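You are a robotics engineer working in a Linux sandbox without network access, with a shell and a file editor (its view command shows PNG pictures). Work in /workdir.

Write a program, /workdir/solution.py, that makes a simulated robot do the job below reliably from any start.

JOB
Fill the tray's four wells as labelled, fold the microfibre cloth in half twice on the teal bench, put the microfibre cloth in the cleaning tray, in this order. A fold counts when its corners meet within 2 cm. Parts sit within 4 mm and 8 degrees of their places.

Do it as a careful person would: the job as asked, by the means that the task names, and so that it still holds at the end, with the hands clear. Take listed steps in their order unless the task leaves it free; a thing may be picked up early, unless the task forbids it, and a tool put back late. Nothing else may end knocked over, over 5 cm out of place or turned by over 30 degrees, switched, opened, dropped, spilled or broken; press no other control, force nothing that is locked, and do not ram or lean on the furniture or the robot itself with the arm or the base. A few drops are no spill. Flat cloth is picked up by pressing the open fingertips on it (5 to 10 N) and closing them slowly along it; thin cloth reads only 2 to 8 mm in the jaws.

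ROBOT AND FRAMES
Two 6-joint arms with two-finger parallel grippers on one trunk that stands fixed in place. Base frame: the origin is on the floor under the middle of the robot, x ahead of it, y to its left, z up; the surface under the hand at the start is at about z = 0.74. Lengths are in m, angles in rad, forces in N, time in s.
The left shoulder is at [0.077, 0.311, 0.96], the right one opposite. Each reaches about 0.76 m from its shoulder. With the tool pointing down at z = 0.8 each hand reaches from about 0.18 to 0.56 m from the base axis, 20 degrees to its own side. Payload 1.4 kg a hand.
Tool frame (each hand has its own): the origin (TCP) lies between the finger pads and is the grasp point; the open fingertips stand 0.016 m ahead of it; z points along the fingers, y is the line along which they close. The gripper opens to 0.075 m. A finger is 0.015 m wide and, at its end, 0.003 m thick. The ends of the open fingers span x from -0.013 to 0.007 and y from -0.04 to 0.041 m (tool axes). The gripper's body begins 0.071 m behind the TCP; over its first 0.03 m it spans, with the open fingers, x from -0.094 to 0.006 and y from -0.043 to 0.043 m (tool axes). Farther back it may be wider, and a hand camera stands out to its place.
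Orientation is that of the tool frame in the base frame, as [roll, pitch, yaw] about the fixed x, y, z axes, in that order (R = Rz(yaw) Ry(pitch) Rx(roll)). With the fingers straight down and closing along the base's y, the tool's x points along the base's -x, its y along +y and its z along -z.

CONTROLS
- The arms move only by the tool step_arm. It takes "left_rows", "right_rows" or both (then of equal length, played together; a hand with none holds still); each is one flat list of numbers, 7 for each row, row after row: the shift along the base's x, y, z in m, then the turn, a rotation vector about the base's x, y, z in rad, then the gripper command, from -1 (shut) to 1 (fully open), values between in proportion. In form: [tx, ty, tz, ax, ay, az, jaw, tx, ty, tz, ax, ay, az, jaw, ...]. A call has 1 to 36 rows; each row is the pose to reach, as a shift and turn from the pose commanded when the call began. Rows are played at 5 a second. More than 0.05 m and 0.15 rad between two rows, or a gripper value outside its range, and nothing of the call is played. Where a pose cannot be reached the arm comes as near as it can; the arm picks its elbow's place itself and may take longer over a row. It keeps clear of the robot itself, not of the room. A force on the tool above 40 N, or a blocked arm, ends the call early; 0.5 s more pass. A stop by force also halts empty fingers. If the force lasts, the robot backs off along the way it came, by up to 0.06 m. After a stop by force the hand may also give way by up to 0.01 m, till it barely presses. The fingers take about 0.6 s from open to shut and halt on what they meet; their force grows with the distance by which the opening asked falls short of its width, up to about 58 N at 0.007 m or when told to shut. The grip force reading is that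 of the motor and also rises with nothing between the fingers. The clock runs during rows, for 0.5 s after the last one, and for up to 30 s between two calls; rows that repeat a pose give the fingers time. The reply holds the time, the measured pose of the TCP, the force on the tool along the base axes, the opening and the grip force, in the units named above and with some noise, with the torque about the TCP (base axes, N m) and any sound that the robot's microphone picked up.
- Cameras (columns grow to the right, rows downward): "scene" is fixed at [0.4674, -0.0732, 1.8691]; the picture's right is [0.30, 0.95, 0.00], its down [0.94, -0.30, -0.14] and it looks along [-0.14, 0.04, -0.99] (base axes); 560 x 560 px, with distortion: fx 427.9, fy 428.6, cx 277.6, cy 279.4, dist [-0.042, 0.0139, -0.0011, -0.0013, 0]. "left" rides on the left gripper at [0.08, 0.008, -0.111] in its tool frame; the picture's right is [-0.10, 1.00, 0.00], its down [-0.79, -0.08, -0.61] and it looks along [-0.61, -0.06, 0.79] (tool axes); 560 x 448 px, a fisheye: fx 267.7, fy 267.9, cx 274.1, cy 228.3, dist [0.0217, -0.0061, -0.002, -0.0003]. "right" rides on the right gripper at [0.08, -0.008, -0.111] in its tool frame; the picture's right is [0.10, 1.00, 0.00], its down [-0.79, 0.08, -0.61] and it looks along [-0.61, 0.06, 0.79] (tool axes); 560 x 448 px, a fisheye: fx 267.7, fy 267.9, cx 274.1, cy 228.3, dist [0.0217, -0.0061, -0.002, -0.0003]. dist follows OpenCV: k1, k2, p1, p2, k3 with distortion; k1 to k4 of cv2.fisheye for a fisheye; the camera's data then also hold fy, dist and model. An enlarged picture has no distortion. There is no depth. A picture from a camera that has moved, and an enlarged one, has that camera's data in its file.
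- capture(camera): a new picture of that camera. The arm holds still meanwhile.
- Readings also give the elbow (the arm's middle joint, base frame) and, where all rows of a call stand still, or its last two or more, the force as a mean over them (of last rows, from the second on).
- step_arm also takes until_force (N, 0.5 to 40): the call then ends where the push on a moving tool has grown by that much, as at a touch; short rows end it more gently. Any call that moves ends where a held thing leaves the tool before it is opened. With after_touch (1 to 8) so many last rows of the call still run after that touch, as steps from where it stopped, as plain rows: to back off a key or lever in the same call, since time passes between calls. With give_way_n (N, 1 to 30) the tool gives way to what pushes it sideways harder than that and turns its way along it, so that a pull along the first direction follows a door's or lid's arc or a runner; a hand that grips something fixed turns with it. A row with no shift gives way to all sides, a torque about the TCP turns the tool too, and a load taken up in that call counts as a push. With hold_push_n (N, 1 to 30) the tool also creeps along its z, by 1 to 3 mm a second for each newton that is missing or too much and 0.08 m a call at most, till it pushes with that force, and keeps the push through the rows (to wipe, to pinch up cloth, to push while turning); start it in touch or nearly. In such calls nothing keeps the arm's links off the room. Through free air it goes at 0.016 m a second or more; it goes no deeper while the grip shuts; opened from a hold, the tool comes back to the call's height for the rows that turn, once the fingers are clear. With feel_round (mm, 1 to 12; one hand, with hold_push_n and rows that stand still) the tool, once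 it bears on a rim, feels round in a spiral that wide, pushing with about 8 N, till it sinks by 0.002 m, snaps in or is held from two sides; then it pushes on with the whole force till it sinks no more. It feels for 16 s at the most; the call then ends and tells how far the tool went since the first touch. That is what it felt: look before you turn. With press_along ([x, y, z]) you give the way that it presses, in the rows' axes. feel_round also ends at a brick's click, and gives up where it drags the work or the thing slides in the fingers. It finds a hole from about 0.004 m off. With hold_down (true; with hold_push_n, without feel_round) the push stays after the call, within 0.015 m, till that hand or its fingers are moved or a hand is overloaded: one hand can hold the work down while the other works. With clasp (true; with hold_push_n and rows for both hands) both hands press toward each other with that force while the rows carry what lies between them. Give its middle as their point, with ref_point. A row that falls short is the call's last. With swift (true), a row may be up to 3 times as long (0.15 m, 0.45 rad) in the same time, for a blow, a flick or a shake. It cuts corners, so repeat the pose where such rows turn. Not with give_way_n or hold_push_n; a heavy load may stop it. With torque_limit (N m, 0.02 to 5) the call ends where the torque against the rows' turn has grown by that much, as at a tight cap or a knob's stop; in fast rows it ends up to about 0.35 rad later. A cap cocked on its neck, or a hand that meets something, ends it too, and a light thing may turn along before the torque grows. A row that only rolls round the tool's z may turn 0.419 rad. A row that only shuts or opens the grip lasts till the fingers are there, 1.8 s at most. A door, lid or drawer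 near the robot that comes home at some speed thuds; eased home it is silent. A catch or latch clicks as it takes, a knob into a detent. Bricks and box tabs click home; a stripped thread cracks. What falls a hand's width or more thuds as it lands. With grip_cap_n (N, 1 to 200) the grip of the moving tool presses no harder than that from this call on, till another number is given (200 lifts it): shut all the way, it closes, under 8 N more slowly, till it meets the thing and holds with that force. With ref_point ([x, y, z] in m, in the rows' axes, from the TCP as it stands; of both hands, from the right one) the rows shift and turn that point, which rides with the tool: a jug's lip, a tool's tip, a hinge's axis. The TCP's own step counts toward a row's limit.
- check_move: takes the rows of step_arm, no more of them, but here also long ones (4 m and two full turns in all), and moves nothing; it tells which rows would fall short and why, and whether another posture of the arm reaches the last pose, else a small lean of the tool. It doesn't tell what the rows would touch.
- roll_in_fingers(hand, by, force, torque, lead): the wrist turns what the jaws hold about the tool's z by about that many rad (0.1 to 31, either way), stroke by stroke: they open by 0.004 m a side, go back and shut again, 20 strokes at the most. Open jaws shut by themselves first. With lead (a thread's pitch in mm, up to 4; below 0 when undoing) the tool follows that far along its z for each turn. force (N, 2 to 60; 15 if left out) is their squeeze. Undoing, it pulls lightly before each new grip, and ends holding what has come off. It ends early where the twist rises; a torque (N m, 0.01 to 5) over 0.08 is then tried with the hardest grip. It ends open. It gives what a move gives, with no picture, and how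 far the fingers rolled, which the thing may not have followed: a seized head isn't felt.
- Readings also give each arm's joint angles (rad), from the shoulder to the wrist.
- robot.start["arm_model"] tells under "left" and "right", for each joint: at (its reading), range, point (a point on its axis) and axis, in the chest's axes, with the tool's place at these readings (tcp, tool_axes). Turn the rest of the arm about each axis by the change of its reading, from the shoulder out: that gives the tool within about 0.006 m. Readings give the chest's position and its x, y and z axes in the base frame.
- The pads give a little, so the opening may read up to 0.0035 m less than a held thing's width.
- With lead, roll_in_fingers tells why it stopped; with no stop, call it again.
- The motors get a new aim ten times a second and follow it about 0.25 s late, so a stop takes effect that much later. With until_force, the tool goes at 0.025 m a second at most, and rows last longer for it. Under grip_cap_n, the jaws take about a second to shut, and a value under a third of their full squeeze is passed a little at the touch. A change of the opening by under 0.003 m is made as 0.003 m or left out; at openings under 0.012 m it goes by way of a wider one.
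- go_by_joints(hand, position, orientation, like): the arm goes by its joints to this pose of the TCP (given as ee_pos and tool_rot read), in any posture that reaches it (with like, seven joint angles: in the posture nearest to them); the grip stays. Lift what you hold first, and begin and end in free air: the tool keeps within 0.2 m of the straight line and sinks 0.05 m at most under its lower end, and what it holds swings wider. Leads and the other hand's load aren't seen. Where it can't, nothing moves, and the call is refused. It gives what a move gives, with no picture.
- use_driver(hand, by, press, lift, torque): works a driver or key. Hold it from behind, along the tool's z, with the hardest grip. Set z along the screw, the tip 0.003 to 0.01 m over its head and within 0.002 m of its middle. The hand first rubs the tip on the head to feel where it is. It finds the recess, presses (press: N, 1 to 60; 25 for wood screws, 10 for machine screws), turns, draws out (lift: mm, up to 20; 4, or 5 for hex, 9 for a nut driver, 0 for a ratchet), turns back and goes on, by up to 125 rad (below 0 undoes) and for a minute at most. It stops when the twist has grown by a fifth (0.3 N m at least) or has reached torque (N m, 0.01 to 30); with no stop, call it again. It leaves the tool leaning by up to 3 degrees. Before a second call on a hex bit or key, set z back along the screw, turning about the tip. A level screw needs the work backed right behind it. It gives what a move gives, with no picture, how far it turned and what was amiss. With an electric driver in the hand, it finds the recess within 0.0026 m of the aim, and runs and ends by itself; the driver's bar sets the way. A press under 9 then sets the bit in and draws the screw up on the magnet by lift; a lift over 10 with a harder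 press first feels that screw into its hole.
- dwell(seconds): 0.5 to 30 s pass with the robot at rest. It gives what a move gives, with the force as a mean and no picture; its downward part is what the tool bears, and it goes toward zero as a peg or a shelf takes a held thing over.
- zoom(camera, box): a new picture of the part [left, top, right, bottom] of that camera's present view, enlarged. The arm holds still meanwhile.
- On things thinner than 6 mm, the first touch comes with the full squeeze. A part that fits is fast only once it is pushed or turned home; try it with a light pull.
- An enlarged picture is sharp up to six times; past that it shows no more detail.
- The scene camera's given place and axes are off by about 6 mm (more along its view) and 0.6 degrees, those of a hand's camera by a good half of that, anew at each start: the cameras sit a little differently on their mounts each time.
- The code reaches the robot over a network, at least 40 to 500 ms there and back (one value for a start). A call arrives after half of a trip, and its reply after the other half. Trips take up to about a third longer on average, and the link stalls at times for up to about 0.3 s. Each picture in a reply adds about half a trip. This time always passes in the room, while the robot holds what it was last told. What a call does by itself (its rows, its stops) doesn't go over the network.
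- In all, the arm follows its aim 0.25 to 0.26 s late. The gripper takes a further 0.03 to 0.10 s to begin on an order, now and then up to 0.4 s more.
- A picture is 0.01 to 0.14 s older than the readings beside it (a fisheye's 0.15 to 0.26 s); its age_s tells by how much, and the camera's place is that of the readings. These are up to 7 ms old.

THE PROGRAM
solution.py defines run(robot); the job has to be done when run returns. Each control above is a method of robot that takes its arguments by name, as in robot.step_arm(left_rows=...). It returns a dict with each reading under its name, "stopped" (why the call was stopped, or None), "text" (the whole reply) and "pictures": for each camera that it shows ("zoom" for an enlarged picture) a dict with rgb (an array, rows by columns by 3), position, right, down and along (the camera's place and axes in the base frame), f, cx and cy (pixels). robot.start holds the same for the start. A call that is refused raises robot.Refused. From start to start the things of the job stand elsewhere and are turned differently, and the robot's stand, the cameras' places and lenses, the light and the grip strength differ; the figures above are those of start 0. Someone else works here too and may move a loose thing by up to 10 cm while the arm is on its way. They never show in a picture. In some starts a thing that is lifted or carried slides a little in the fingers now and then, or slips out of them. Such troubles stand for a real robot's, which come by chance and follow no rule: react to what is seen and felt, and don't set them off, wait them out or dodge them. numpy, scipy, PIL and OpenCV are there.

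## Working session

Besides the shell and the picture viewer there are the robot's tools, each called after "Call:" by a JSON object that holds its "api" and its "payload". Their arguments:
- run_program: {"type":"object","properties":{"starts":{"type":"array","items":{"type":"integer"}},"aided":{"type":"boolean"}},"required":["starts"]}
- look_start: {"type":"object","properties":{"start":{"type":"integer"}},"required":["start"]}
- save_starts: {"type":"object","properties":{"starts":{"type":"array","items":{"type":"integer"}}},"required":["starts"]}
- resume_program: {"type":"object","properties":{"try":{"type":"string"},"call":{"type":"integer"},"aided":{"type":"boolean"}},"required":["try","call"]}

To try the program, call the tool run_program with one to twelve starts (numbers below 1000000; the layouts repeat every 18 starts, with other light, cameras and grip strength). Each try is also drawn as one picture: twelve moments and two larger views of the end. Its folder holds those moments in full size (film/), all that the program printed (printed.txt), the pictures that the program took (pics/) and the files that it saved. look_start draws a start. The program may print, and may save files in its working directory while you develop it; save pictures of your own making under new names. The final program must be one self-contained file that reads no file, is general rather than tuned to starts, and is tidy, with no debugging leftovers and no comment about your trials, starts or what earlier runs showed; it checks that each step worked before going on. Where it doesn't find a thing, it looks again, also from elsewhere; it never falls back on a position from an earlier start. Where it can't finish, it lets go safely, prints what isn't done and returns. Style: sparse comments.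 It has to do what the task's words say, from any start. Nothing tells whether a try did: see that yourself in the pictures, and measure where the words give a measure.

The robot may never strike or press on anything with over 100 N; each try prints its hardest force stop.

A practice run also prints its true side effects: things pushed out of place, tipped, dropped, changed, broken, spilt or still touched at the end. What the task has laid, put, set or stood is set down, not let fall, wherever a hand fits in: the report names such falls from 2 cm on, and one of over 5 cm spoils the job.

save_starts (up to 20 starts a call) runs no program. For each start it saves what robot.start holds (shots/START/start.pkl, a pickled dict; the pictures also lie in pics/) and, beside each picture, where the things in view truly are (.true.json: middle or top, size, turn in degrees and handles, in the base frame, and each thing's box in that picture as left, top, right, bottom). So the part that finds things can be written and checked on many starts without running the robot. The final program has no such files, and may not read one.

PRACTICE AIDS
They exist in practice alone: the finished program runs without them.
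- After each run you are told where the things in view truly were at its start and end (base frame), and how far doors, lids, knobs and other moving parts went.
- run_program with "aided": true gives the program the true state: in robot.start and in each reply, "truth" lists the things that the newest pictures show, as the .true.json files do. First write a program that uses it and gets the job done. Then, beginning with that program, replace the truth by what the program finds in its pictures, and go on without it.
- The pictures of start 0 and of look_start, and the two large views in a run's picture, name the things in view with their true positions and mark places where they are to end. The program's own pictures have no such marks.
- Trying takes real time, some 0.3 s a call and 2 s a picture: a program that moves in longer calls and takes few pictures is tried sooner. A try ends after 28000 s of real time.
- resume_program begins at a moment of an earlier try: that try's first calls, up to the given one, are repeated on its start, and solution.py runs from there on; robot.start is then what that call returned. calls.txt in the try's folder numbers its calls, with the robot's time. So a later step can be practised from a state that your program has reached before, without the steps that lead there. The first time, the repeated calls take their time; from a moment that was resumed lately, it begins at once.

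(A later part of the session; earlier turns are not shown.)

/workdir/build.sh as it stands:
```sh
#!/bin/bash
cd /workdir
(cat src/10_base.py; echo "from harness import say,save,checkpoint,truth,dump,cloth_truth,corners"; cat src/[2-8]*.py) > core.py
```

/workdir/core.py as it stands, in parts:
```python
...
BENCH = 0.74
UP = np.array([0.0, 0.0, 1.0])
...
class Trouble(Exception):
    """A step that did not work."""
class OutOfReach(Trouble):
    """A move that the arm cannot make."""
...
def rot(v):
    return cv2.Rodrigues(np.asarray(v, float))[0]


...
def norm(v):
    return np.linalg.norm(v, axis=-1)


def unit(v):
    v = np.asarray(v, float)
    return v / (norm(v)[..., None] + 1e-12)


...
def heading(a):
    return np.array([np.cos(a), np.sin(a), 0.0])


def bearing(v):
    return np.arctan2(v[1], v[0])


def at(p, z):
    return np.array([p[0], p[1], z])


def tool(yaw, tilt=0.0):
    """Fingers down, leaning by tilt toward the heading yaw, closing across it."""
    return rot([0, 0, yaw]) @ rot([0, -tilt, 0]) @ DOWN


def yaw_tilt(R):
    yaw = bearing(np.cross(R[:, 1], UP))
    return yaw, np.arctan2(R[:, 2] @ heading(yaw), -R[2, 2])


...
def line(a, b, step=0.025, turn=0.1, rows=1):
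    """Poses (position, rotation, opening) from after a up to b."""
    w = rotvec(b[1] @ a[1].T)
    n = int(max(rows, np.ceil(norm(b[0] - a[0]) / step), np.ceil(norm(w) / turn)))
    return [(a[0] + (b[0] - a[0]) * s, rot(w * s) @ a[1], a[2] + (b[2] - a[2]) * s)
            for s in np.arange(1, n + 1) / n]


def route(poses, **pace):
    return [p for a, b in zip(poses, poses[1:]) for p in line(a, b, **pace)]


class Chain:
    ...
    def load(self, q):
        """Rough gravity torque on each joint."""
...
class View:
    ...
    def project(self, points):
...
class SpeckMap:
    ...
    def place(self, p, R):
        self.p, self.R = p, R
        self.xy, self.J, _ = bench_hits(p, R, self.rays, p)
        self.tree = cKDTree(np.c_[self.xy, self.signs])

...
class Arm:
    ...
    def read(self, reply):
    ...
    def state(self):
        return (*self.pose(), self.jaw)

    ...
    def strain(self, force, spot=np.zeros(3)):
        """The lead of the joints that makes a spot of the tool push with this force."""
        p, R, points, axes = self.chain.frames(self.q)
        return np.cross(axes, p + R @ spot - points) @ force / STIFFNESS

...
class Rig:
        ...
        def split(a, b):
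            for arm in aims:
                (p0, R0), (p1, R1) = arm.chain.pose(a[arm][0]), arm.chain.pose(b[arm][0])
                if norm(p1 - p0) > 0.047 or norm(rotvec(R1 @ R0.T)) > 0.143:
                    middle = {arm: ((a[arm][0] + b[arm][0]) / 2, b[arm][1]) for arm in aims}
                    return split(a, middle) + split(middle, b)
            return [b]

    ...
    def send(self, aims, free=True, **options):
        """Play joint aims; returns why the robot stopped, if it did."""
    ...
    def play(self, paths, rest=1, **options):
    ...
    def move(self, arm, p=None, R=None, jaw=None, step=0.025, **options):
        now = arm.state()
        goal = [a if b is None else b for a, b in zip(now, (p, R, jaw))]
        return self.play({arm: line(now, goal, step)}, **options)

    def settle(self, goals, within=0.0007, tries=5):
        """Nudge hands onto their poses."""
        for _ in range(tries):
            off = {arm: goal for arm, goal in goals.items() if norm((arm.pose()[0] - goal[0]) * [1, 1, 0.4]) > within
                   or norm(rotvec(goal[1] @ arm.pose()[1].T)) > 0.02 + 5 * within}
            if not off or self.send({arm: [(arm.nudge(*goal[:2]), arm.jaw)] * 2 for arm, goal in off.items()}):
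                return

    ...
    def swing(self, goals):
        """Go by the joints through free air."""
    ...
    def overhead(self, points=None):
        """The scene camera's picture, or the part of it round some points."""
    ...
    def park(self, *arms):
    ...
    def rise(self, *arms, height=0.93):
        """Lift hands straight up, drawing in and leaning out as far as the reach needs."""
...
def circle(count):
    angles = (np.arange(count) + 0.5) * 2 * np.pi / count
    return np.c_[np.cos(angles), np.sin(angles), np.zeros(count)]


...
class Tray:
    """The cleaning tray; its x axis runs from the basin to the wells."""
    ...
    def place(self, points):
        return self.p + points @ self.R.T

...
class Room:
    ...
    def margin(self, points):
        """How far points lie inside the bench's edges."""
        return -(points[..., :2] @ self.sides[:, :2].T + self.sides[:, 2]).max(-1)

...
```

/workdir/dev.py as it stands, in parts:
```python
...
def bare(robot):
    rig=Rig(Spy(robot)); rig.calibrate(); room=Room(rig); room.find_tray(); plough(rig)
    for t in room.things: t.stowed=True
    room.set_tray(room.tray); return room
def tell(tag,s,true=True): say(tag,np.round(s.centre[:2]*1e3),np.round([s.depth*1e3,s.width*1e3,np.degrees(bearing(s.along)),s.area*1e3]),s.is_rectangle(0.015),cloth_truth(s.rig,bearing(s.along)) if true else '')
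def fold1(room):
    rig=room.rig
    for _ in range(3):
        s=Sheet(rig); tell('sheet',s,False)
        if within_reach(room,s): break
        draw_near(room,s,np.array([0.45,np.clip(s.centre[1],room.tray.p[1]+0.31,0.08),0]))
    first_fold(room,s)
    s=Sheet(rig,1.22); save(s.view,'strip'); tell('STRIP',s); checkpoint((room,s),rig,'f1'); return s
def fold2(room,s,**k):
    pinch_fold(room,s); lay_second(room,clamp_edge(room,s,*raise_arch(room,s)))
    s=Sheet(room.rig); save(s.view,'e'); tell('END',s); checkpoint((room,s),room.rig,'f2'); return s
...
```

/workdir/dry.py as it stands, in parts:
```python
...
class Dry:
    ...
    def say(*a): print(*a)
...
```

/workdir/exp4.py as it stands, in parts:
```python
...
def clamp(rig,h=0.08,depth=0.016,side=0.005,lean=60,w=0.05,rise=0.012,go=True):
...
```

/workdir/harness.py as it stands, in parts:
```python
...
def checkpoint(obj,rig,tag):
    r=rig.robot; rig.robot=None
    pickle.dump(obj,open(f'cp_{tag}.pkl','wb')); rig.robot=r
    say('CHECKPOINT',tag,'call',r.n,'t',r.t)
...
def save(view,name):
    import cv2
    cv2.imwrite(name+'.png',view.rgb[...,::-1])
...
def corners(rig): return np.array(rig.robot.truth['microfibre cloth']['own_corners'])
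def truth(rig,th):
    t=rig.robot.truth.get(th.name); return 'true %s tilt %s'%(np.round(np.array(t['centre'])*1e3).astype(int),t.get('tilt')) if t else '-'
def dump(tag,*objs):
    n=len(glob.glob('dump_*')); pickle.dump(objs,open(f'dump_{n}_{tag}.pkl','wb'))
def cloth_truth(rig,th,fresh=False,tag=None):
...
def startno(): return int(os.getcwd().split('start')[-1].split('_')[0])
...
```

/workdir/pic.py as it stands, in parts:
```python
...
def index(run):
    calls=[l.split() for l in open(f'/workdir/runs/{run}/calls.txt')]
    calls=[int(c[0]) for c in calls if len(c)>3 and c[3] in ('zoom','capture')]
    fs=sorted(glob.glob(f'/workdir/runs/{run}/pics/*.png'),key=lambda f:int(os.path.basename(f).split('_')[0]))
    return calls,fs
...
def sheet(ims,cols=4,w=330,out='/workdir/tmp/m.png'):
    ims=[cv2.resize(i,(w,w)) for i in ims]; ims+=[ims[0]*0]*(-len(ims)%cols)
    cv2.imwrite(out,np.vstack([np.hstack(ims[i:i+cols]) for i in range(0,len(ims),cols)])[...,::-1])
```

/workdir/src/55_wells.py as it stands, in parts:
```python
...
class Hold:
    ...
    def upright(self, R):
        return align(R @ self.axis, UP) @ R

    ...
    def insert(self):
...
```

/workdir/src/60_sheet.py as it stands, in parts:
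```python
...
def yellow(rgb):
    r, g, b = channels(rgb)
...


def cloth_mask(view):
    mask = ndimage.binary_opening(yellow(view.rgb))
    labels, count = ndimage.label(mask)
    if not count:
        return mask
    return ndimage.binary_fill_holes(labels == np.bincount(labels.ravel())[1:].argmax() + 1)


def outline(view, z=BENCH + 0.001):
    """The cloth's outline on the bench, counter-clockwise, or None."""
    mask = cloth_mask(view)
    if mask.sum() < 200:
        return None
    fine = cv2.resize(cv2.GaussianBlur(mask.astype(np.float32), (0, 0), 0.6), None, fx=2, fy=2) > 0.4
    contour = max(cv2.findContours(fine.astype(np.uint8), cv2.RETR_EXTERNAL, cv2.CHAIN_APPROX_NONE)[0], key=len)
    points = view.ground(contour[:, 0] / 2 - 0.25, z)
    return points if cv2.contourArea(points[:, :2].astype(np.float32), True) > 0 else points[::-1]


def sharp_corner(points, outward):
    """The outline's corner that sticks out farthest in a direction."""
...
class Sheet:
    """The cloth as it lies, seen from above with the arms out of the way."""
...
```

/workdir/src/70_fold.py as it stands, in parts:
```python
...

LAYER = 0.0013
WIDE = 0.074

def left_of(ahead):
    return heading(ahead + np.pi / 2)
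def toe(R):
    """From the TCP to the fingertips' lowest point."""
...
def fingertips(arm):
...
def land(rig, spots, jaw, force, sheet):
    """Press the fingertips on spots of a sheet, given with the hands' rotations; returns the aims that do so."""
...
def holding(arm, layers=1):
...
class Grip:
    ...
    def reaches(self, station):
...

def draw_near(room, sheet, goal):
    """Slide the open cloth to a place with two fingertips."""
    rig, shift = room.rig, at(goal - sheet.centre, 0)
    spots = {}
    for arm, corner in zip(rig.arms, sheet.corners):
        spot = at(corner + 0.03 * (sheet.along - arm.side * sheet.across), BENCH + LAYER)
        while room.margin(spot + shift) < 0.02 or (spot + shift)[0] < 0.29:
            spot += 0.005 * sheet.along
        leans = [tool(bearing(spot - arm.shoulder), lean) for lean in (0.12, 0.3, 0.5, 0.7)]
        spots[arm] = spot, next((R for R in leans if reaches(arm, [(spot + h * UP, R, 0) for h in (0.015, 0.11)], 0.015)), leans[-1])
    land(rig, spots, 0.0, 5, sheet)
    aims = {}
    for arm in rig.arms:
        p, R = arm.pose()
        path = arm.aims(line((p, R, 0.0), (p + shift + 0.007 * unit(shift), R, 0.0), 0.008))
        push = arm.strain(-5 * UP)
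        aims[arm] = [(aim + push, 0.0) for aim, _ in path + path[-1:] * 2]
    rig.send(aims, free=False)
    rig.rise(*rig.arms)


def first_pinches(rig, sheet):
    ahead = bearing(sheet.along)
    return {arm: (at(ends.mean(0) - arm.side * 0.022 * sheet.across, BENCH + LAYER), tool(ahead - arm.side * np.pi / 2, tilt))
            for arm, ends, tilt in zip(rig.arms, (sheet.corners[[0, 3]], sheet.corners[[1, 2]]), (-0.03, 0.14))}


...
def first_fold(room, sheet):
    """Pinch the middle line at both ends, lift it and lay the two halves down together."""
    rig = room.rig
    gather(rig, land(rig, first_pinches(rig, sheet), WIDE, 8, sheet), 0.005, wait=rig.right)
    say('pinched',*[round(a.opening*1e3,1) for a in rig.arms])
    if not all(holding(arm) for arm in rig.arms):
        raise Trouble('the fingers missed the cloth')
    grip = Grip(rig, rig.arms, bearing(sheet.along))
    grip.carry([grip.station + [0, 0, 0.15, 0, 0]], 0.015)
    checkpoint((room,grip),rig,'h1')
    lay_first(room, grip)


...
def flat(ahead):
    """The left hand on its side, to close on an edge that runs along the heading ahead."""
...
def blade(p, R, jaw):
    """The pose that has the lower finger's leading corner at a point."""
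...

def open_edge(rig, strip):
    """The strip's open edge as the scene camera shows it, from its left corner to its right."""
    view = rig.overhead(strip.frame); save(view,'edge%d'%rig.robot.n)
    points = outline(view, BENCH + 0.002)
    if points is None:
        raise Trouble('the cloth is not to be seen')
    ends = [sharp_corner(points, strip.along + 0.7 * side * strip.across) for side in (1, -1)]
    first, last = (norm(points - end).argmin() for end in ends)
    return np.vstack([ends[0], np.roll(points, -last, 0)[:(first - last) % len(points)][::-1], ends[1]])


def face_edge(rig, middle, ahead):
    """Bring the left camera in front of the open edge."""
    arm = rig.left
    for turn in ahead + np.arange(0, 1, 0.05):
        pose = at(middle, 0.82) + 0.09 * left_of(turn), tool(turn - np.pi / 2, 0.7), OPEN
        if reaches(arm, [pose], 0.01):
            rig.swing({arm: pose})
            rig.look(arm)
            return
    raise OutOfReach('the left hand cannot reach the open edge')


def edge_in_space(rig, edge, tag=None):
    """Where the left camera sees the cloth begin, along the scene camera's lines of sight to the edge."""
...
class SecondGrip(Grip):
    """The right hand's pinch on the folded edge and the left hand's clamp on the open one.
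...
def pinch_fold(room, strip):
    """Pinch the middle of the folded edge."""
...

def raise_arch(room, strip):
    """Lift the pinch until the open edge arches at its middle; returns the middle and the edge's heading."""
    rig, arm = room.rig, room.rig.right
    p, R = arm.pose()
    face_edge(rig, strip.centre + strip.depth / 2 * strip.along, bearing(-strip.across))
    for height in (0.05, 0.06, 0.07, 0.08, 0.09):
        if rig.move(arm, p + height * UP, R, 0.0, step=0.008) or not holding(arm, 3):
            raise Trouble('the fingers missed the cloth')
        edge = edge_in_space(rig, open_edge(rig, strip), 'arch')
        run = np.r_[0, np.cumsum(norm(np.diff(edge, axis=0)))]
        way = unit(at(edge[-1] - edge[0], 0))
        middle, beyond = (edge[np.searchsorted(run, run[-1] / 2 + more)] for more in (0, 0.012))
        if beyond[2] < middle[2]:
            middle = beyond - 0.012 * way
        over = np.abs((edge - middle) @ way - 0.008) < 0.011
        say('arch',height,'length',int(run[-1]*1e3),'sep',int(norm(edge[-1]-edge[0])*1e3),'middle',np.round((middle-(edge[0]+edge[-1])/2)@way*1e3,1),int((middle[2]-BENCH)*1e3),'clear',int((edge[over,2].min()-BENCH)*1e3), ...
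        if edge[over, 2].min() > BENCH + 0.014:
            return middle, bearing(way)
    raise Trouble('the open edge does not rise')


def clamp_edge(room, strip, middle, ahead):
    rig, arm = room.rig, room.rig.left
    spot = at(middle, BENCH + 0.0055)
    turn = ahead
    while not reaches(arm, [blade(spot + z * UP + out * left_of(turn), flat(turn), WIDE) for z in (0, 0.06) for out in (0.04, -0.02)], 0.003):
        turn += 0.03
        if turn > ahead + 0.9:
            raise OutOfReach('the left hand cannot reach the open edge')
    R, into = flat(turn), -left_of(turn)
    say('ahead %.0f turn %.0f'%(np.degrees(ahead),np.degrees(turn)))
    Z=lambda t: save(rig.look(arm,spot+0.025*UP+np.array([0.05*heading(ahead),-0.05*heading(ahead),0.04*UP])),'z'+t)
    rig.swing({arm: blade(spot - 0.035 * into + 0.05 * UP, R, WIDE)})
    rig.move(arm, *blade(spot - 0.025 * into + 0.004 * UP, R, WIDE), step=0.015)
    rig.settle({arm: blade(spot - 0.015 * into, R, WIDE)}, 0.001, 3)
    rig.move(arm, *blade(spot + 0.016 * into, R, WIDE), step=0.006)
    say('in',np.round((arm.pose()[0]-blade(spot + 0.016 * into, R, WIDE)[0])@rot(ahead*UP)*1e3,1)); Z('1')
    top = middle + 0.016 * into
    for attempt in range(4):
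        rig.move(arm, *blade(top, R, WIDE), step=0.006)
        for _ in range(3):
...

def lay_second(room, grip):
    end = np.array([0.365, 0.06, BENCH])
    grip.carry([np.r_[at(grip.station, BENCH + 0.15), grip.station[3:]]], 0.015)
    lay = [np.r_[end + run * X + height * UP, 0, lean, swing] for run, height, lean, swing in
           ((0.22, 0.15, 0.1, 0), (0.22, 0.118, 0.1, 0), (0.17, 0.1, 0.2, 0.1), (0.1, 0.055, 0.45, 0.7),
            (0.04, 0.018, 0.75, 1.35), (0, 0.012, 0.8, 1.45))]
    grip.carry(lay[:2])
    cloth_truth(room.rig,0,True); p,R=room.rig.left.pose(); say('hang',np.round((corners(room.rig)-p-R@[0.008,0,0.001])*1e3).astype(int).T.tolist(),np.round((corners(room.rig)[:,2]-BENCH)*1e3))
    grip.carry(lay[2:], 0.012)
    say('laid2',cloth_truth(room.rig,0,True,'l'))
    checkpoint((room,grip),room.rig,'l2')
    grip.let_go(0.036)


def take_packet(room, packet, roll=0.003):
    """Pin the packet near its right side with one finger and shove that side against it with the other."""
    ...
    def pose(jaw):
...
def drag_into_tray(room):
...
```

View /workdir/tmp/m.png

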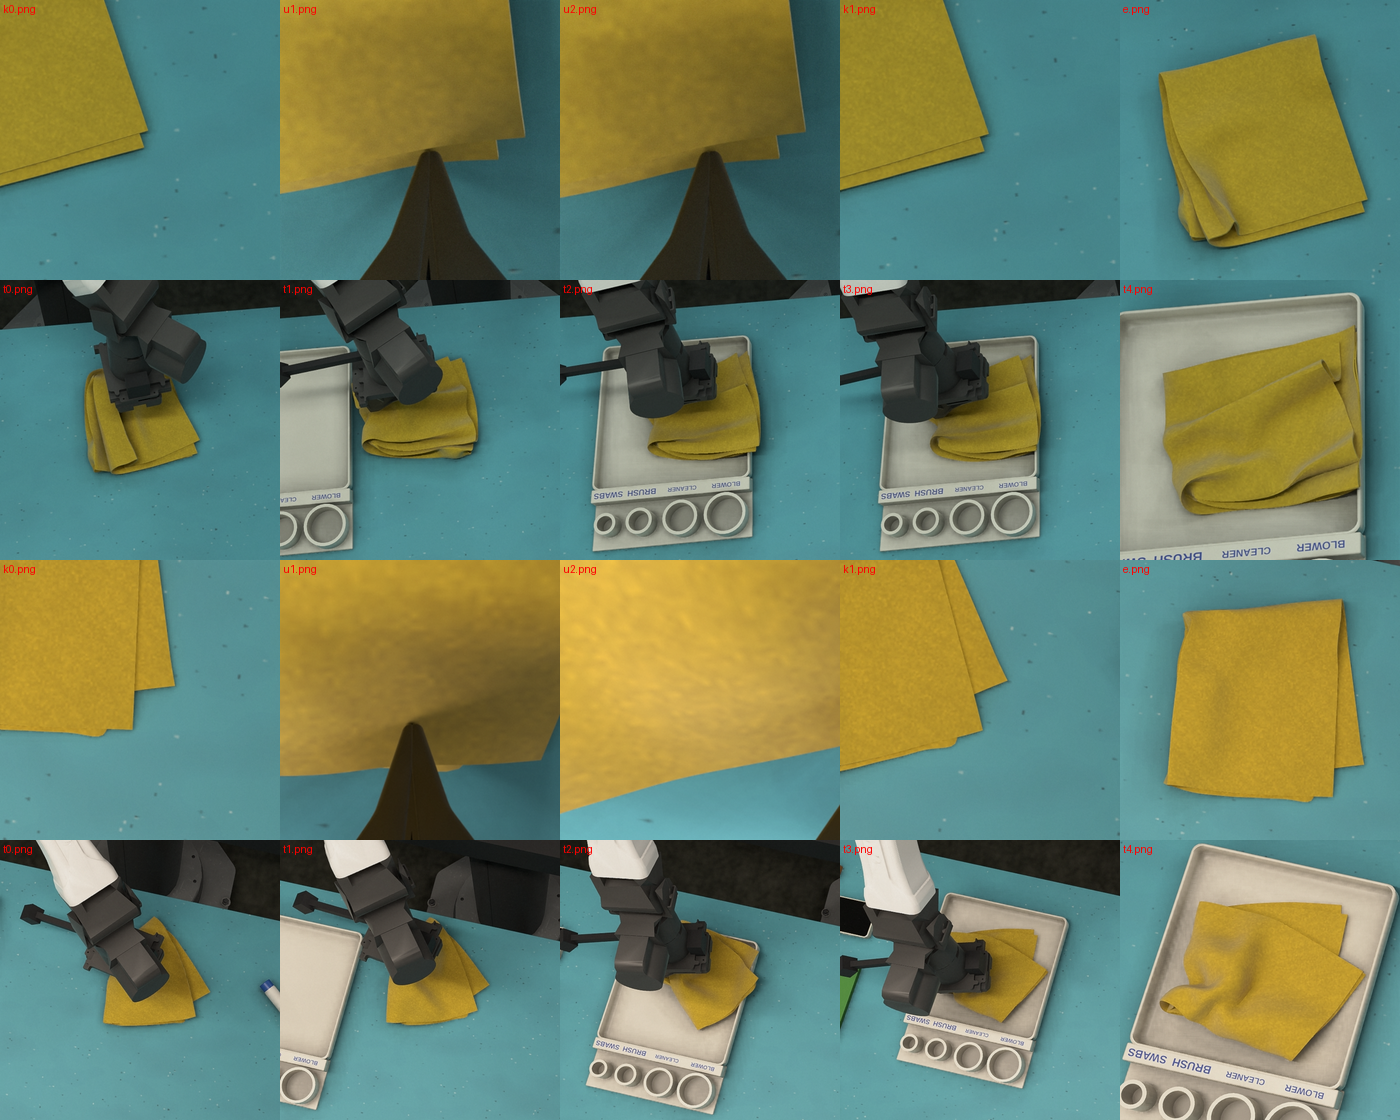

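```bash
cd /workdir
python - <<'E'
s=open('src/70_fold.py').read()
def between(a,b,new):
    global s
    i=s.index(a); j=s.index(b,i) if b else len(s); s=s[:i]+new+s[j:]
between("def draw_near(","def first_pinches(",'''def upright(arm, spot):
    """The hand's rotation that reaches a spot with the least lean."""
    leans = [tool(bearing(spot - arm.shoulder), lean) for lean in (0.12, 0.3, 0.5, 0.7)]
    return next((R for R in leans if reaches(arm, [(spot + h * UP, R, 0) for h in (0.015, 0.11)], 0.015)), leans[-1])


def slide(rig, sheet, paths, jaw=0.0, force=5):
    """Press on a sheet and drag it; a path holds the fingertips' places with the hand's rotations."""
    land(rig, {arm: path[0] for arm, path in paths.items()}, jaw, force, sheet)
    aims = {}
    for arm, path in paths.items():
        p, R = arm.pose()
        poses = [(at(spot, fingertips(arm)[2]) - toe(Q), Q, jaw) for spot, Q in path[1:]]
        steps, push = arm.aims(route([(p, R, jaw)] + poses, step=0.008, turn=0.06)), arm.strain(-force * UP)
        aims[arm] = [(aim + push, jaw) for aim, _ in steps + steps[-1:] * 2]
    rig.send(aims, free=False)
    rig.rise(*paths)


def draw_near(room, sheet, goal):
    """Slide the open cloth to a place with two fingertips."""
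    shift, paths = at(goal - sheet.centre, 0), {}
    for arm, corner in zip(room.rig.arms, sheet.corners):
        spot = at(corner + 0.03 * (sheet.along - arm.side * sheet.across), BENCH + LAYER)
        while room.margin(spot + shift) < 0.02 or (spot + shift)[0] < 0.29:
            spot += 0.005 * sheet.along
        R = upright(arm, spot)
        paths[arm] = [(spot, R), (spot + shift + 0.007 * unit(shift), R)]
    slide(room.rig, sheet, paths)


def spread(rig, strip):
    """Pull the folded cloth's ends apart."""
    ends = strip.corners[[0, 3]].mean(0), strip.corners[[1, 2]].mean(0)
    way, slack = unit(ends[0] - ends[1]), SIDE - norm(strip.corners[3] - strip.corners[2])
    paths = {}
    for arm, end in zip(rig.arms, ends):
        spot = at(end - arm.side * 0.045 * way + 0.015 * strip.along, BENCH + 2 * LAYER)
        pull = arm.side * (slack / 2 + 0.012) * way
        R = upright(arm, spot + pull * (arm is rig.right))
        paths[arm] = [(spot, R), (spot + pull, R)]
    slide(rig, strip, paths)


def shift_folded(room, sheet, goal, ahead, layers):
    """Slide and turn the folded cloth under the open fingertips."""
    arm, turn = room.rig.right, ahead - bearing(sheet.along)
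    start, end = at(sheet.centre, BENCH + layers * LAYER), goal + 0.006 * unit(at(goal - sheet.centre, 0))
    for lean in (0.1, 0.3, 0.5, 0.7):
        yaw = bearing(sheet.centre - arm.shoulder) - turn / 2
        path = [(start + s * (end - start), tool(yaw + s * turn, lean)) for s in np.linspace(0, 1, 6)]
        if reaches(arm, [(p + h * UP, R, 0) for p, R in path for h in (0.015, 0.1)], 0.008):
            break
    slide(room.rig, sheet, {arm: path}, WIDE, 6)


''')
s=s.replace("LAYER = 0.0013\n","SIDE = 0.317\nLAYER = 0.0013\n")
s=s.replace("""    say('pinched',*[round(a.opening*1e3,1) for a in rig.arms])
""","""    say('pinched',*[round(a.opening*1e3,1) for a in rig.arms]); v=rig.overhead(sheet.frame); dump('g1',v,[fingertips(a) for a in rig.arms],sheet.corners,corners(rig))
""")
between("def open_edge(","def face_edge(",'''def open_edge(rig, strip):
    """The strip's open edge as the scene camera shows it, from its left corner to its right."""
    view = rig.overhead(strip.frame); save(view,'edge%d'%rig.robot.n)
    bridge = strip.centre + np.array([[-0.04, 0.07], [-0.04, -0.07], [0, -0.07], [0, 0.07]]) @ np.array([strip.along, strip.across])
    points = outline(view, BENCH + 0.002, bridge)
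    ends = [sharp_corner(points, strip.along + 0.7 * side * strip.across) for side in (1, -1)]
    first, last = (norm(points - end).argmin() for end in ends)
    rig.closed = [sharp_corner(points, -strip.along + 1.2 * side * strip.across) for side in (1, -1)]
    return np.vstack([ends[0], np.roll(points, -last, 0)[:(first - last) % len(points)][::-1], ends[1]])


''')
between("def raise_arch(","def lay_second(",'''def raise_arch(room, strip):
    """Lift the pinch until the open edge arches at its middle; returns the middle and the edge's heading."""
    rig, arm = room.rig, room.rig.right
    p, R = arm.pose()
    face_edge(rig, strip.centre + strip.depth / 2 * strip.along, bearing(-strip.across))
    for height, gap in ((0.05, 0.016), (0.06, 0.014), (0.07, 0.012), (0.08, 0.009)):
        if rig.move(arm, p + height * UP, R, 0.0, step=0.008) or not holding(arm, 3):
            raise Trouble('the fingers missed the cloth')
        edge = edge_in_space(rig, open_edge(rig, strip), 'arch')
        run = np.r_[0, np.cumsum(norm(np.diff(edge, axis=0)))]
        way, middle = unit(at(edge[-1] - edge[0], 0)), edge[np.searchsorted(run, run[-1] / 2)]
        over = np.abs((edge - middle) @ way - 0.008) < 0.011
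        say('arch',height,'length',int(run[-1]*1e3),'sep',int(norm(edge[-1]-edge[0])*1e3),'middle',np.round((middle-(edge[0]+edge[-1])/2)@way*1e3,1),int((middle[2]-BENCH)*1e3),'apex',int((edge[edge[:,2].argmax()]-middle)@way*1e3),int((edge[:,2].max()-BENCH)*1e3),'clear',int((edge[over,2].min()-BENCH)*1e3),cloth_truth(rig,bearing(way))[:20])
        if edge[over, 2].min() > BENCH + gap:
            return middle, bearing(way)
    raise Trouble('the open edge does not rise')


def clamp_edge(room, strip, middle, ahead):
    """Clamp both layers of the open edge and lift them; returns how far the edge's middle lies beyond the clamp."""
    rig, arm = room.rig, room.rig.left
    spot, turn = at(middle, BENCH + 0.005), ahead
    while not reaches(arm, [blade(spot + z * UP + out * left_of(turn), flat(turn), WIDE) for z in (0, 0.06) for out in (0.04, -0.02)], 0.003):
        turn += 0.03
        if turn > ahead + 0.9:
            raise OutOfReach('the left hand cannot reach the open edge')
    R, into = flat(turn), -left_of(turn)
    rig.swing({arm: blade(spot - 0.035 * into + 0.05 * UP, R, WIDE)})
    rig.move(arm, *blade(spot - 0.025 * into + 0.004 * UP, R, WIDE), step=0.015)
    rig.settle({arm: blade(spot - 0.015 * into, R, WIDE)}, 0.001, 3)
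    rig.move(arm, *blade(spot + 0.016 * into, R, WIDE), step=0.006)
    top = middle + 0.016 * into
    rig.move(arm, *blade(top, R, WIDE), step=0.006)
    for _ in range(3):
        jaw = arm.opening
        if not rig.play({arm: [blade(top, R, jaw * max(0, 1 - k / 8)) for k in range(1, 11)]}, free=False):
            break
    rig.move(arm, *blade(at(top, max(top[2] + 0.015, BENCH + 0.06)), R, 0.0), step=0.008)
    if arm.opening < 0.002:
        raise Trouble('the fingers missed the open edge')
    edge, (p, R) = open_edge(rig, strip), arm.pose()
    way = unit(edge[-1] - edge[0]); tip=p+R@[0.008,0,0.001]
    off = ((edge[0] + edge[-1]) / 2 - p - R @ [0.008, 0, 0.001]) @ way - 0.003
    say('level',int((tip[2]-BENCH)*1e3),'true',np.round((corners(rig)[[3,0,2,1]]-tip)@way*1e3),'seen',np.round((edge[[0,-1]]-tip)@way*1e3,1),'off %.1f'%(off*1e3),'M',np.round((np.array(rig.closed)-fingertips(rig.right))@way*1e3,1),'hands',np.round((tip-fingertips(rig.right))@way*1e3,1),'open %.1f'%(arm.opening*1e3))
    return off


def let_down(rig):
    """Lower the cloth to the bench, open the hands and draw them back."""
    poses = {}
    for arm in rig.arms:
        p, R = arm.pose()
        if fingertips(arm)[2] < BENCH + 0.2:
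            poses[arm] = p - max(0, fingertips(arm)[2] - BENCH - 0.012) * UP * (arm.jaw < 0.01), R
    jaws = {arm: max(arm.jaw, 0.02 if abs(R[2, 1]) > 0.5 else 0.04) for arm, (_, R) in poses.items()}
    opened = {arm: (p + (jaws[arm] - arm.jaw) / 2 * R[:, 1] * np.sign(R[2, 1]) * (abs(R[2, 1]) > 0.5), R, jaws[arm])
              for arm, (p, R) in poses.items()}
    if poses:
        rig.play({arm: line(arm.state(), (p, R, arm.jaw), 0.012) for arm, (p, R) in poses.items()})
        if rig.play({arm: line(arm.state(), pose, rows=4) for arm, pose in opened.items()}, rest=2):
            rig.grip(jaws)
        rig.play({arm: line(arm.state(), (p - 0.045 * R[:, 2], R, jaw), 0.012) for arm, (p, R, jaw) in opened.items()})


def second_fold(room, strip, within):
    """Lift the strip by the middles of both long edges and lay its halves down together."""
    rig = room.rig
    pinch_fold(room, strip)
    middle, ahead = raise_arch(room, strip)
    if abs(clamp_edge(room, strip, middle, ahead)) > within:
        raise Trouble('the clamp is not on the middle of the open edge')
    grip = SecondGrip(rig, ahead, strip.depth - 0.039)
    rig.play({arm: line(arm.state(), pose, 0.01, rows=6) for arm, pose in grip.poses(grip.station).items()})
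    checkpoint((room,strip,grip),rig,'g2')
    lay_second(room, grip)


''')
open('src/70_fold.py','w').write(s)
s=open('src/60_sheet.py').read()
s=s.replace('''def cloth_mask(view):
    mask = ndimage.binary_opening(yellow(view.rgb))
''','''def cloth_mask(view, bridge=None):
    mask = ndimage.binary_opening(yellow(view.rgb))
    if bridge is not None:
        mask = cv2.fillConvexPoly(mask.astype(np.uint8), view.project(bridge).astype(np.int32), 1) > 0
''').replace('''def outline(view, z=BENCH + 0.001):
    """The cloth's outline on the bench, counter-clockwise, or None."""
    mask = cloth_mask(view)''','''def outline(view, z=BENCH + 0.001, bridge=None):
    """The cloth's outline on the bench, counter-clockwise, or None; a bridge joins parts that the hands divide."""
    mask = cloth_mask(view, bridge)''')
open('src/60_sheet.py','w').write(s)
s=open('dev.py').read()
s=s[:s.index("def fold2(")]+'''def fold2(room,s,tols=(0.0035,0.0035,0.005,1)):
    rig=room.rig
    for tol in tols:
        try:
            second_fold(room,s,tol); break
        except Trouble as e:
            say('AGAIN',e); let_down(rig)
            for k in range(2):
                s=Sheet(rig,1.22); tell('pleat',s); save(s.view,'pl%d'%rig.robot.n)
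                if norm(s.corners[3]-s.corners[2])>SIDE-0.012: break
                spread(rig,s)
            else: s=Sheet(rig,1.22); tell('pleat',s)
    s=Sheet(room.rig); save(s.view,'e'); tell('END',s); checkpoint((room,s),room.rig,'f2')
    dump('K',rig.overhead(s.corners[3]+0.06*circle(4)),s.corners,corners(rig)); return s
def rel(rig,tag,pic=None):
    cloth_truth(rig,0,True,pic); C=corners(rig); c=np.array(rig.robot.truth['microfibre cloth']['centre'])
    say(tag,'open %.1f'%(rig.right.opening*1e3),'hd %d'%np.degrees(bearing(C.mean(0)-c)),cloth_truth(rig,bearing(C.mean(0)-c)-0.73))
def transfer(room,s,**k):
    rig,tray=room.rig,room.tray; rel(rig,'before')
    shift_folded(room,s,tray.place(np.array([Tray.BASIN[0],0.235,0])),bearing(tray.R[:,1]),4)
    s=Sheet(rig); tell('turned',s,False); save(s.view,'t0'); rel(rig,'turned'); checkpoint((room,s),rig,'t0')
    take_packet(room,s,**k); drag_into_tray(room)
    s=Sheet(room.rig); save(s.view,'t2'); tell('TRAY',s,False); rel(rig,'TRAY'); say('basin',np.round(room.tray.place(Tray.BASIN)[:2]*1e3))
'''
s=s.replace("cloth_truth(s.rig,bearing(s.along)) if true else ''","cloth_truth(s.rig,bearing(s.along)) if true else ''")
open('dev.py','w').write(s)
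E
cat > solution.py <<'E'
import sys; sys.path.insert(0,'/workdir')
from dev import *
@guarded
def run(robot):
    room=bare(robot); s=fold1(room)
    transfer(room,fold2(room,s,(0.0,1) if startno()%2 else (0.004,0.004,1)))
E
./build.sh; python -c "import solution"; cat dry.py | head -60; sed -n 1,30p src/55_wells.py
```

```text
import sys,os,pickle,glob,json,numpy as np,importlib
sys.path.insert(0,'/workdir')
import core
from core import *
from PIL import Image
def load_pic(f):
    j=json.load(open(f[:-4]+'.json')); j['rgb']=np.array(Image.open(f).convert('RGB')); return j
class Dry:
    class Refused(Exception): pass
    def __init__(s,rig,run,call):
        s.rig=rig; s.start={}; s.t=0; s.q={a.name:a.q.copy() for a in rig.arms}; s.c={a.name:a.aim.copy() for a in rig.arms}; s.j={a.name:a.jaw for a in rig.arms}
        s.pic=None; s.run=run
    def reply(s):
        r=dict(t=s.t,text='t: 0',stopped=None,pictures={},truth=s.truth)
        for a in s.rig.arms:
            p,R=a.chain.pose(s.q[a.name]); n=a.name
            r[n+'_ee_pos']=p; r[n+'_tool_rot']=Rotation.from_matrix(R).as_euler('xyz'); r[n+'_joint angles']=np.insert(s.q[n],2,0)
            r[n+'_opening']=max(s.j[n],0.004); r[n+'_grasp_force']=0; r[n+'_ft_force']=[0,0,0]
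        return r
    def step_arm(s,**k):
        for a in s.rig.arms:
            rows=k.get(a.name+'_rows')
            if rows is None: continue
            p0,R0=a.chain.pose(s.c[a.name])
            for row in np.reshape(rows,(-1,7)):
                q,miss=a.chain.solve(p0+row[:3],rot(row[3:6])@R0,s.c[a.name]); s.c[a.name]=q; s.j[a.name]=(row[6]+1)/2*OPEN
                s.q[a.name]=np.clip(s.q[a.name],q-a.droop-FRICTION,q-a.droop+FRICTION)
                P,Q=a.model(s.q[a.name],a.terms())[:2]
                if (P+toe(Q))[2]<BENCH: s.q[a.name]=a.joints(P+UP*(BENCH-(P+toe(Q))[2]),Q,s.q[a.name]) if a.joints(P+UP*(BENCH-(P+toe(Q))[2]),Q,s.q[a.name]) is not None else s.q[a.name]
        s.t+=len(rows if rows is not None else k.get('left_rows'))/35+0.5
        return s.reply()
    def capture(s,camera):
        r=s.reply(); r['pictures']={camera:s.pic}; return r
    def zoom(s,camera,box):
        r=s.reply(); r['pictures']={'zoom':s.pic}; return r
    def check_move(s,**k): return dict(text='')
if __name__=='__main__':
    run=sys.argv[1]
    os.makedirs('/workdir/tmp/dry_'+run.split('_')[1],exist_ok=True); os.chdir('/workdir/tmp/dry_'+run.split('_')[1])
    import harness,solution
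    def say(*a): print(*a)
    def load(robot,r,tag):
        obj=pickle.load(open('/workdir/runs/%s/cp_%s.pkl'%(run,tag),'rb')); first=obj[0] if isinstance(obj,tuple) else obj; rig=getattr(first,'rig',first)
        dry=Dry(rig,run,0); dry.pic=load_pic(sorted(glob.glob('/workdir/runs/%s/pics/*%s*.png'%(run,sys.argv[2])),key=lambda f:int(os.path.basename(f).split('_')[0]))[int(sys.argv[3])])
        dry.truth=[dict(name='microfibre cloth',centre=[0.45,0.1,0.74],own_corners=np.tile([0.33,0.08,0.741],(4,1)),top_z=0),dict(name='tray',top=[0.313,-0.215,0.744])]
        rig.robot=harness.Spy(dry); rig.map.locate=lambda *a:None; rig.robot.keep(dry.reply()); return obj
    import dev
    for m in (harness,core,solution,dev): m.say=say; m.load=load; m.checkpoint=lambda *a:None
    solution.run(None)
# ---------------------------------------------------------------- filling the wells

DIP = 0.0016


def align(a, b):
    """The smallest rotation that takes direction a to b."""
    axis = np.cross(a, b)
    return rot(unit(axis) * np.arctan2(norm(axis), a @ b))


def backed(pose, height=0.895, least=0.03):
    """A pose drawn back along the fingers, and up, to a height."""
    p, R, jaw = pose
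    way = unit(UP - 1.5 * R[:, 2])
    return p + way * max(height - p[2], least) / way[2], R, jaw


def reaches(arm, poses, spare=0.005):
    q = None
    for p, R, _ in poses:
        q = arm.joints(p + spare * unit(p - arm.shoulder), R, q)
        if q is None:
            return False
    return True


def withdraw(rig, arm):
    """Back a hand away along its fingers."""
    pose = arm.state()
```

```bash
cd /workdir; cp solution.py sol_keep.py; cat > solution.py <<'E'
import sys; sys.path.insert(0,'/workdir')
from dev import *
import core
def run(robot):
    Sheet.check_unmoved=lambda s:None
    room,s=load(robot,'150','f1'); rig=room.rig
    spread(rig,s); rig.park(*rig.arms)
    core.edge_in_space=lambda rig,e,t: e+0.02*UP
    for f in (lambda:second_fold(room,s,0.0),lambda:let_down(rig),lambda:rig.park(*rig.arms),lambda:second_fold(room,s,1.0)):
        try: f()
        except Trouble as e: print('T',e)
    room,s=load(robot,'150','f2'); rig=room.rig
    for c in ((0.35,-0.215),(0.35,-0.315),(0.45,-0.265),(0.45,-0.365),(0.5,-0.315)):
        room.tray=tray=Tray(np.array(c),0); rig.park(*rig.arms)
        g=tray.place(np.array([Tray.BASIN[0],0.235,0]))
        shift_folded(room,s,g,np.pi/2,4); print(c,fingertips(rig.right),np.degrees(yaw_tilt(rig.right.pose()[1])))
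        t=copy.copy(s); t.points=(s.points-s.centre)@rot(1.45*UP).T+g; t.centre=g; t.along,t.across=X,Y
        rig.park(*rig.arms); take_packet(room,t); drag_into_tray(room)
E
ls runs/150_start332/pics | grep -n -i zoom | tail -12; grep -n "CHECKPOINT" runs/150_start332/dev.txt
```

```text
111:144_zoom.json
112:144_zoom.png
113:146_zoom.json
114:146_zoom.png
115:147_zoom.json
116:147_zoom.png
117:149_zoom.json
118:149_zoom.png
119:152_zoom.json
120:152_zoom.png
123:158_zoom.json
124:158_zoom.png
5:CHECKPOINT h1 call 55 t 109.9
8:CHECKPOINT f1 call 66 t 146.3
11:CHECKPOINT o call 77 t 179.3
18:CHECKPOINT g2 call 98 t 222.9
21:CHECKPOINT l2 call 103 t 236.0
23:CHECKPOINT f2 call 109 t 252.7
```

```bash
cd /workdir; ls runs/150_start332/pics | grep "zoom.png" | sort -n | cat -n | tr '\n' ' ' | tr -s ' \t' ' '; cp runs/150_start332/pics/$(ls runs/150_start332/pics | grep "zoom.png" | sort -n | head -1) /dev/null; python - <<'E'
import cv2,glob,os,numpy as np
s=cv2.imread('/workdir/runs/150_start332/strip.png')
fs=sorted(glob.glob('/workdir/runs/150_start332/pics/*zoom*.png'),key=lambda f:int(os.path.basename(f).split('_')[0]))
print([i for i,f in enumerate(fs) if cv2.imread(f).shape==s.shape and np.abs(cv2.imread(f).astype(int)-s).mean()<1])
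E
```

```text
 1 004_zoom.png 2 005_zoom.png 3 006_zoom.png 4 007_zoom.png 5 008_zoom.png 6 009_zoom.png 7 010_zoom.png 8 016_zoom.png 9 019_zoom.png 10 023_zoom.png 11 025_zoom.png 12 029_zoom.png 13 031_zoom.png 14 044_zoom.png 15 053_zoom.png 16 064_zoom.png 17 074_zoom.png 18 084_zoom.png 19 093_zoom.png 20 098_zoom.png 21 103_zoom.png 22 104_zoom.png 23 106_zoom.png 24 107_zoom.png 25 115_zoom.png 26 119_zoom.png 27 121_zoom.png 28 126_zoom.png 29 128_zoom.png 30 136_zoom.png 31 141_zoom.png 32 144_zoom.png 33 146_zoom.png 34 147_zoom.png 35 149_zoom.png 36 152_zoom.png 37 158_zoom.png [17]
```

```bash
cd /workdir; python dry.py 150_start332 zoom 17 2>&1 | cut -c1-170 | tail -42; cp sol_keep.py solution.py
```

```text
landed [-3.   2.5 -2.3] [-30.3  -8.   -2.3]
landed [-38.1 -24.   -2.3]
pinched 4.0 max  0 pairs  0  0 along [0 0 0 0] across [0 0 0 0] up [1 1 1 1] mid [330  80]
arch 0.05 length 337 sep 318 middle -1.2 22 apex -158 22 clear 22 max  0 pairs  0  0 a
level 70 true [-136. -136. -136. -136.] seen [-160.7  157.9] off -4.4 M [-124.5  184.8] hands 34.8 open 4.0
T the clamp is not on the middle of the open edge
landed [-38.1 -24.   -2.3]
pinched 4.0 max  0 pairs  0  0 along [0 0 0 0] across [0 0 0 0] up [1 1 1 1] mid [330  80]
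arch 0.05 length 337 sep 318 middle -1.2 22 apex -158 22 clear 22 max  0 pairs  0  0 a
level 70 true [-136. -136. -136. -136.] seen [-160.7  157.9] off -4.4 M [-124.5  184.8] hands 34.8 open 4.0
hang [[-250, -250, -250, -250], [-42, -42, -42, -42], [-159, -159, -159, -159]] [1. 1. 1. 1.]
laid2 max  0 pairs  0  0 along [0 0 0 0] across [0 0 0 0] up [1 1 1 1] mid [330  80]
landed [-16.6  -8.6  -5. ]
(0.35, -0.215) [0.2949 0.0095 0.9197] [90.3342 15.5751]
landed [ -0.9 -19.2  -2.3]
took 4.0 max  0 pairs  0  0 along [0 0 0 0] across [0 0 0 0] up [1 1 1 1] mid [330  80]
rim None max  0 pairs  0  0 along [0 0 0 0] across [0 0 0 0] up [1 1 1 1] mid [330  80]
intray None 4.0 max  0 pairs  0  0 along [0 0 0 0] across [0 0 0 0] up [1 1 1 1] mid [330  80]
landed [-16.6  -8.6  -5. ]
(0.35, -0.315) [ 0.2947 -0.095   0.9197] [89.8371 15.5085]
landed [ -4.1 -15.8  -2.4]
took 4.0 max  0 pairs  0  0 along [0 0 0 0] across [0 0 0 0] up [1 1 1 1] mid [330  80]
rim None max  0 pairs  0  0 along [0 0 0 0] across [0 0 0 0] up [1 1 1 1] mid [330  80]
intray None 4.0 max  0 pairs  0  0 along [0 0 0 0] across [0 0 0 0] up [1 1 1 1] mid [330  80]
landed [-16.7  -8.5  -5. ]
(0.45, -0.265) [ 0.4062 -0.0383  0.9199] [89.8832 16.943 ]
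landed [-14.4  -3.4  -2.3]
took 4.0 max  0 pairs  0  0 along [0 0 0 0] across [0 0 0 0] up [1 1 1 1] mid [330  80]
rim None max  0 pairs  0  0 along [0 0 0 0] across [0 0 0 0] up [1 1 1 1] mid [330  80]
intray None 4.0 max  0 pairs  0  0 along [0 0 0 0] across [0 0 0 0] up [1 1 1 1] mid [330  80]
landed [-16.8  -8.5  -5. ]
(0.45, -0.365) [ 0.4027 -0.138   0.9198] [89.8567 16.9608]
landed [-12.6  -0.3  -2.3]
took 4.0 max  0 pairs  0  0 along [0 0 0 0] across [0 0 0 0] up [1 1 1 1] mid [330  80]
rim None max  0 pairs  0  0 along [0 0 0 0] across [0 0 0 0] up [1 1 1 1] mid [330  80]
intray None 4.0 max  0 pairs  0  0 along [0 0 0 0] across [0 0 0 0] up [1 1 1 1] mid [330  80]
landed [-16.9  -8.5  -5. ]
(0.5, -0.315) [ 0.446  -0.0927  0.9192] [89.7575 15.4707]
landed [-14.9  -0.7  -2.3]
took 4.0 max  0 pairs  0  0 along [0 0 0 0] across [0 0 0 0] up [1 1 1 1] mid [330  80]
rim None max  0 pairs  0  0 along [0 0 0 0] across [0 0 0 0] up [1 1 1 1] mid [330  80]
intray None 4.0 max  0 pairs  0  0 along [0 0 0 0] across [0 0 0 0] up [1 1 1 1] mid [330  80]
```

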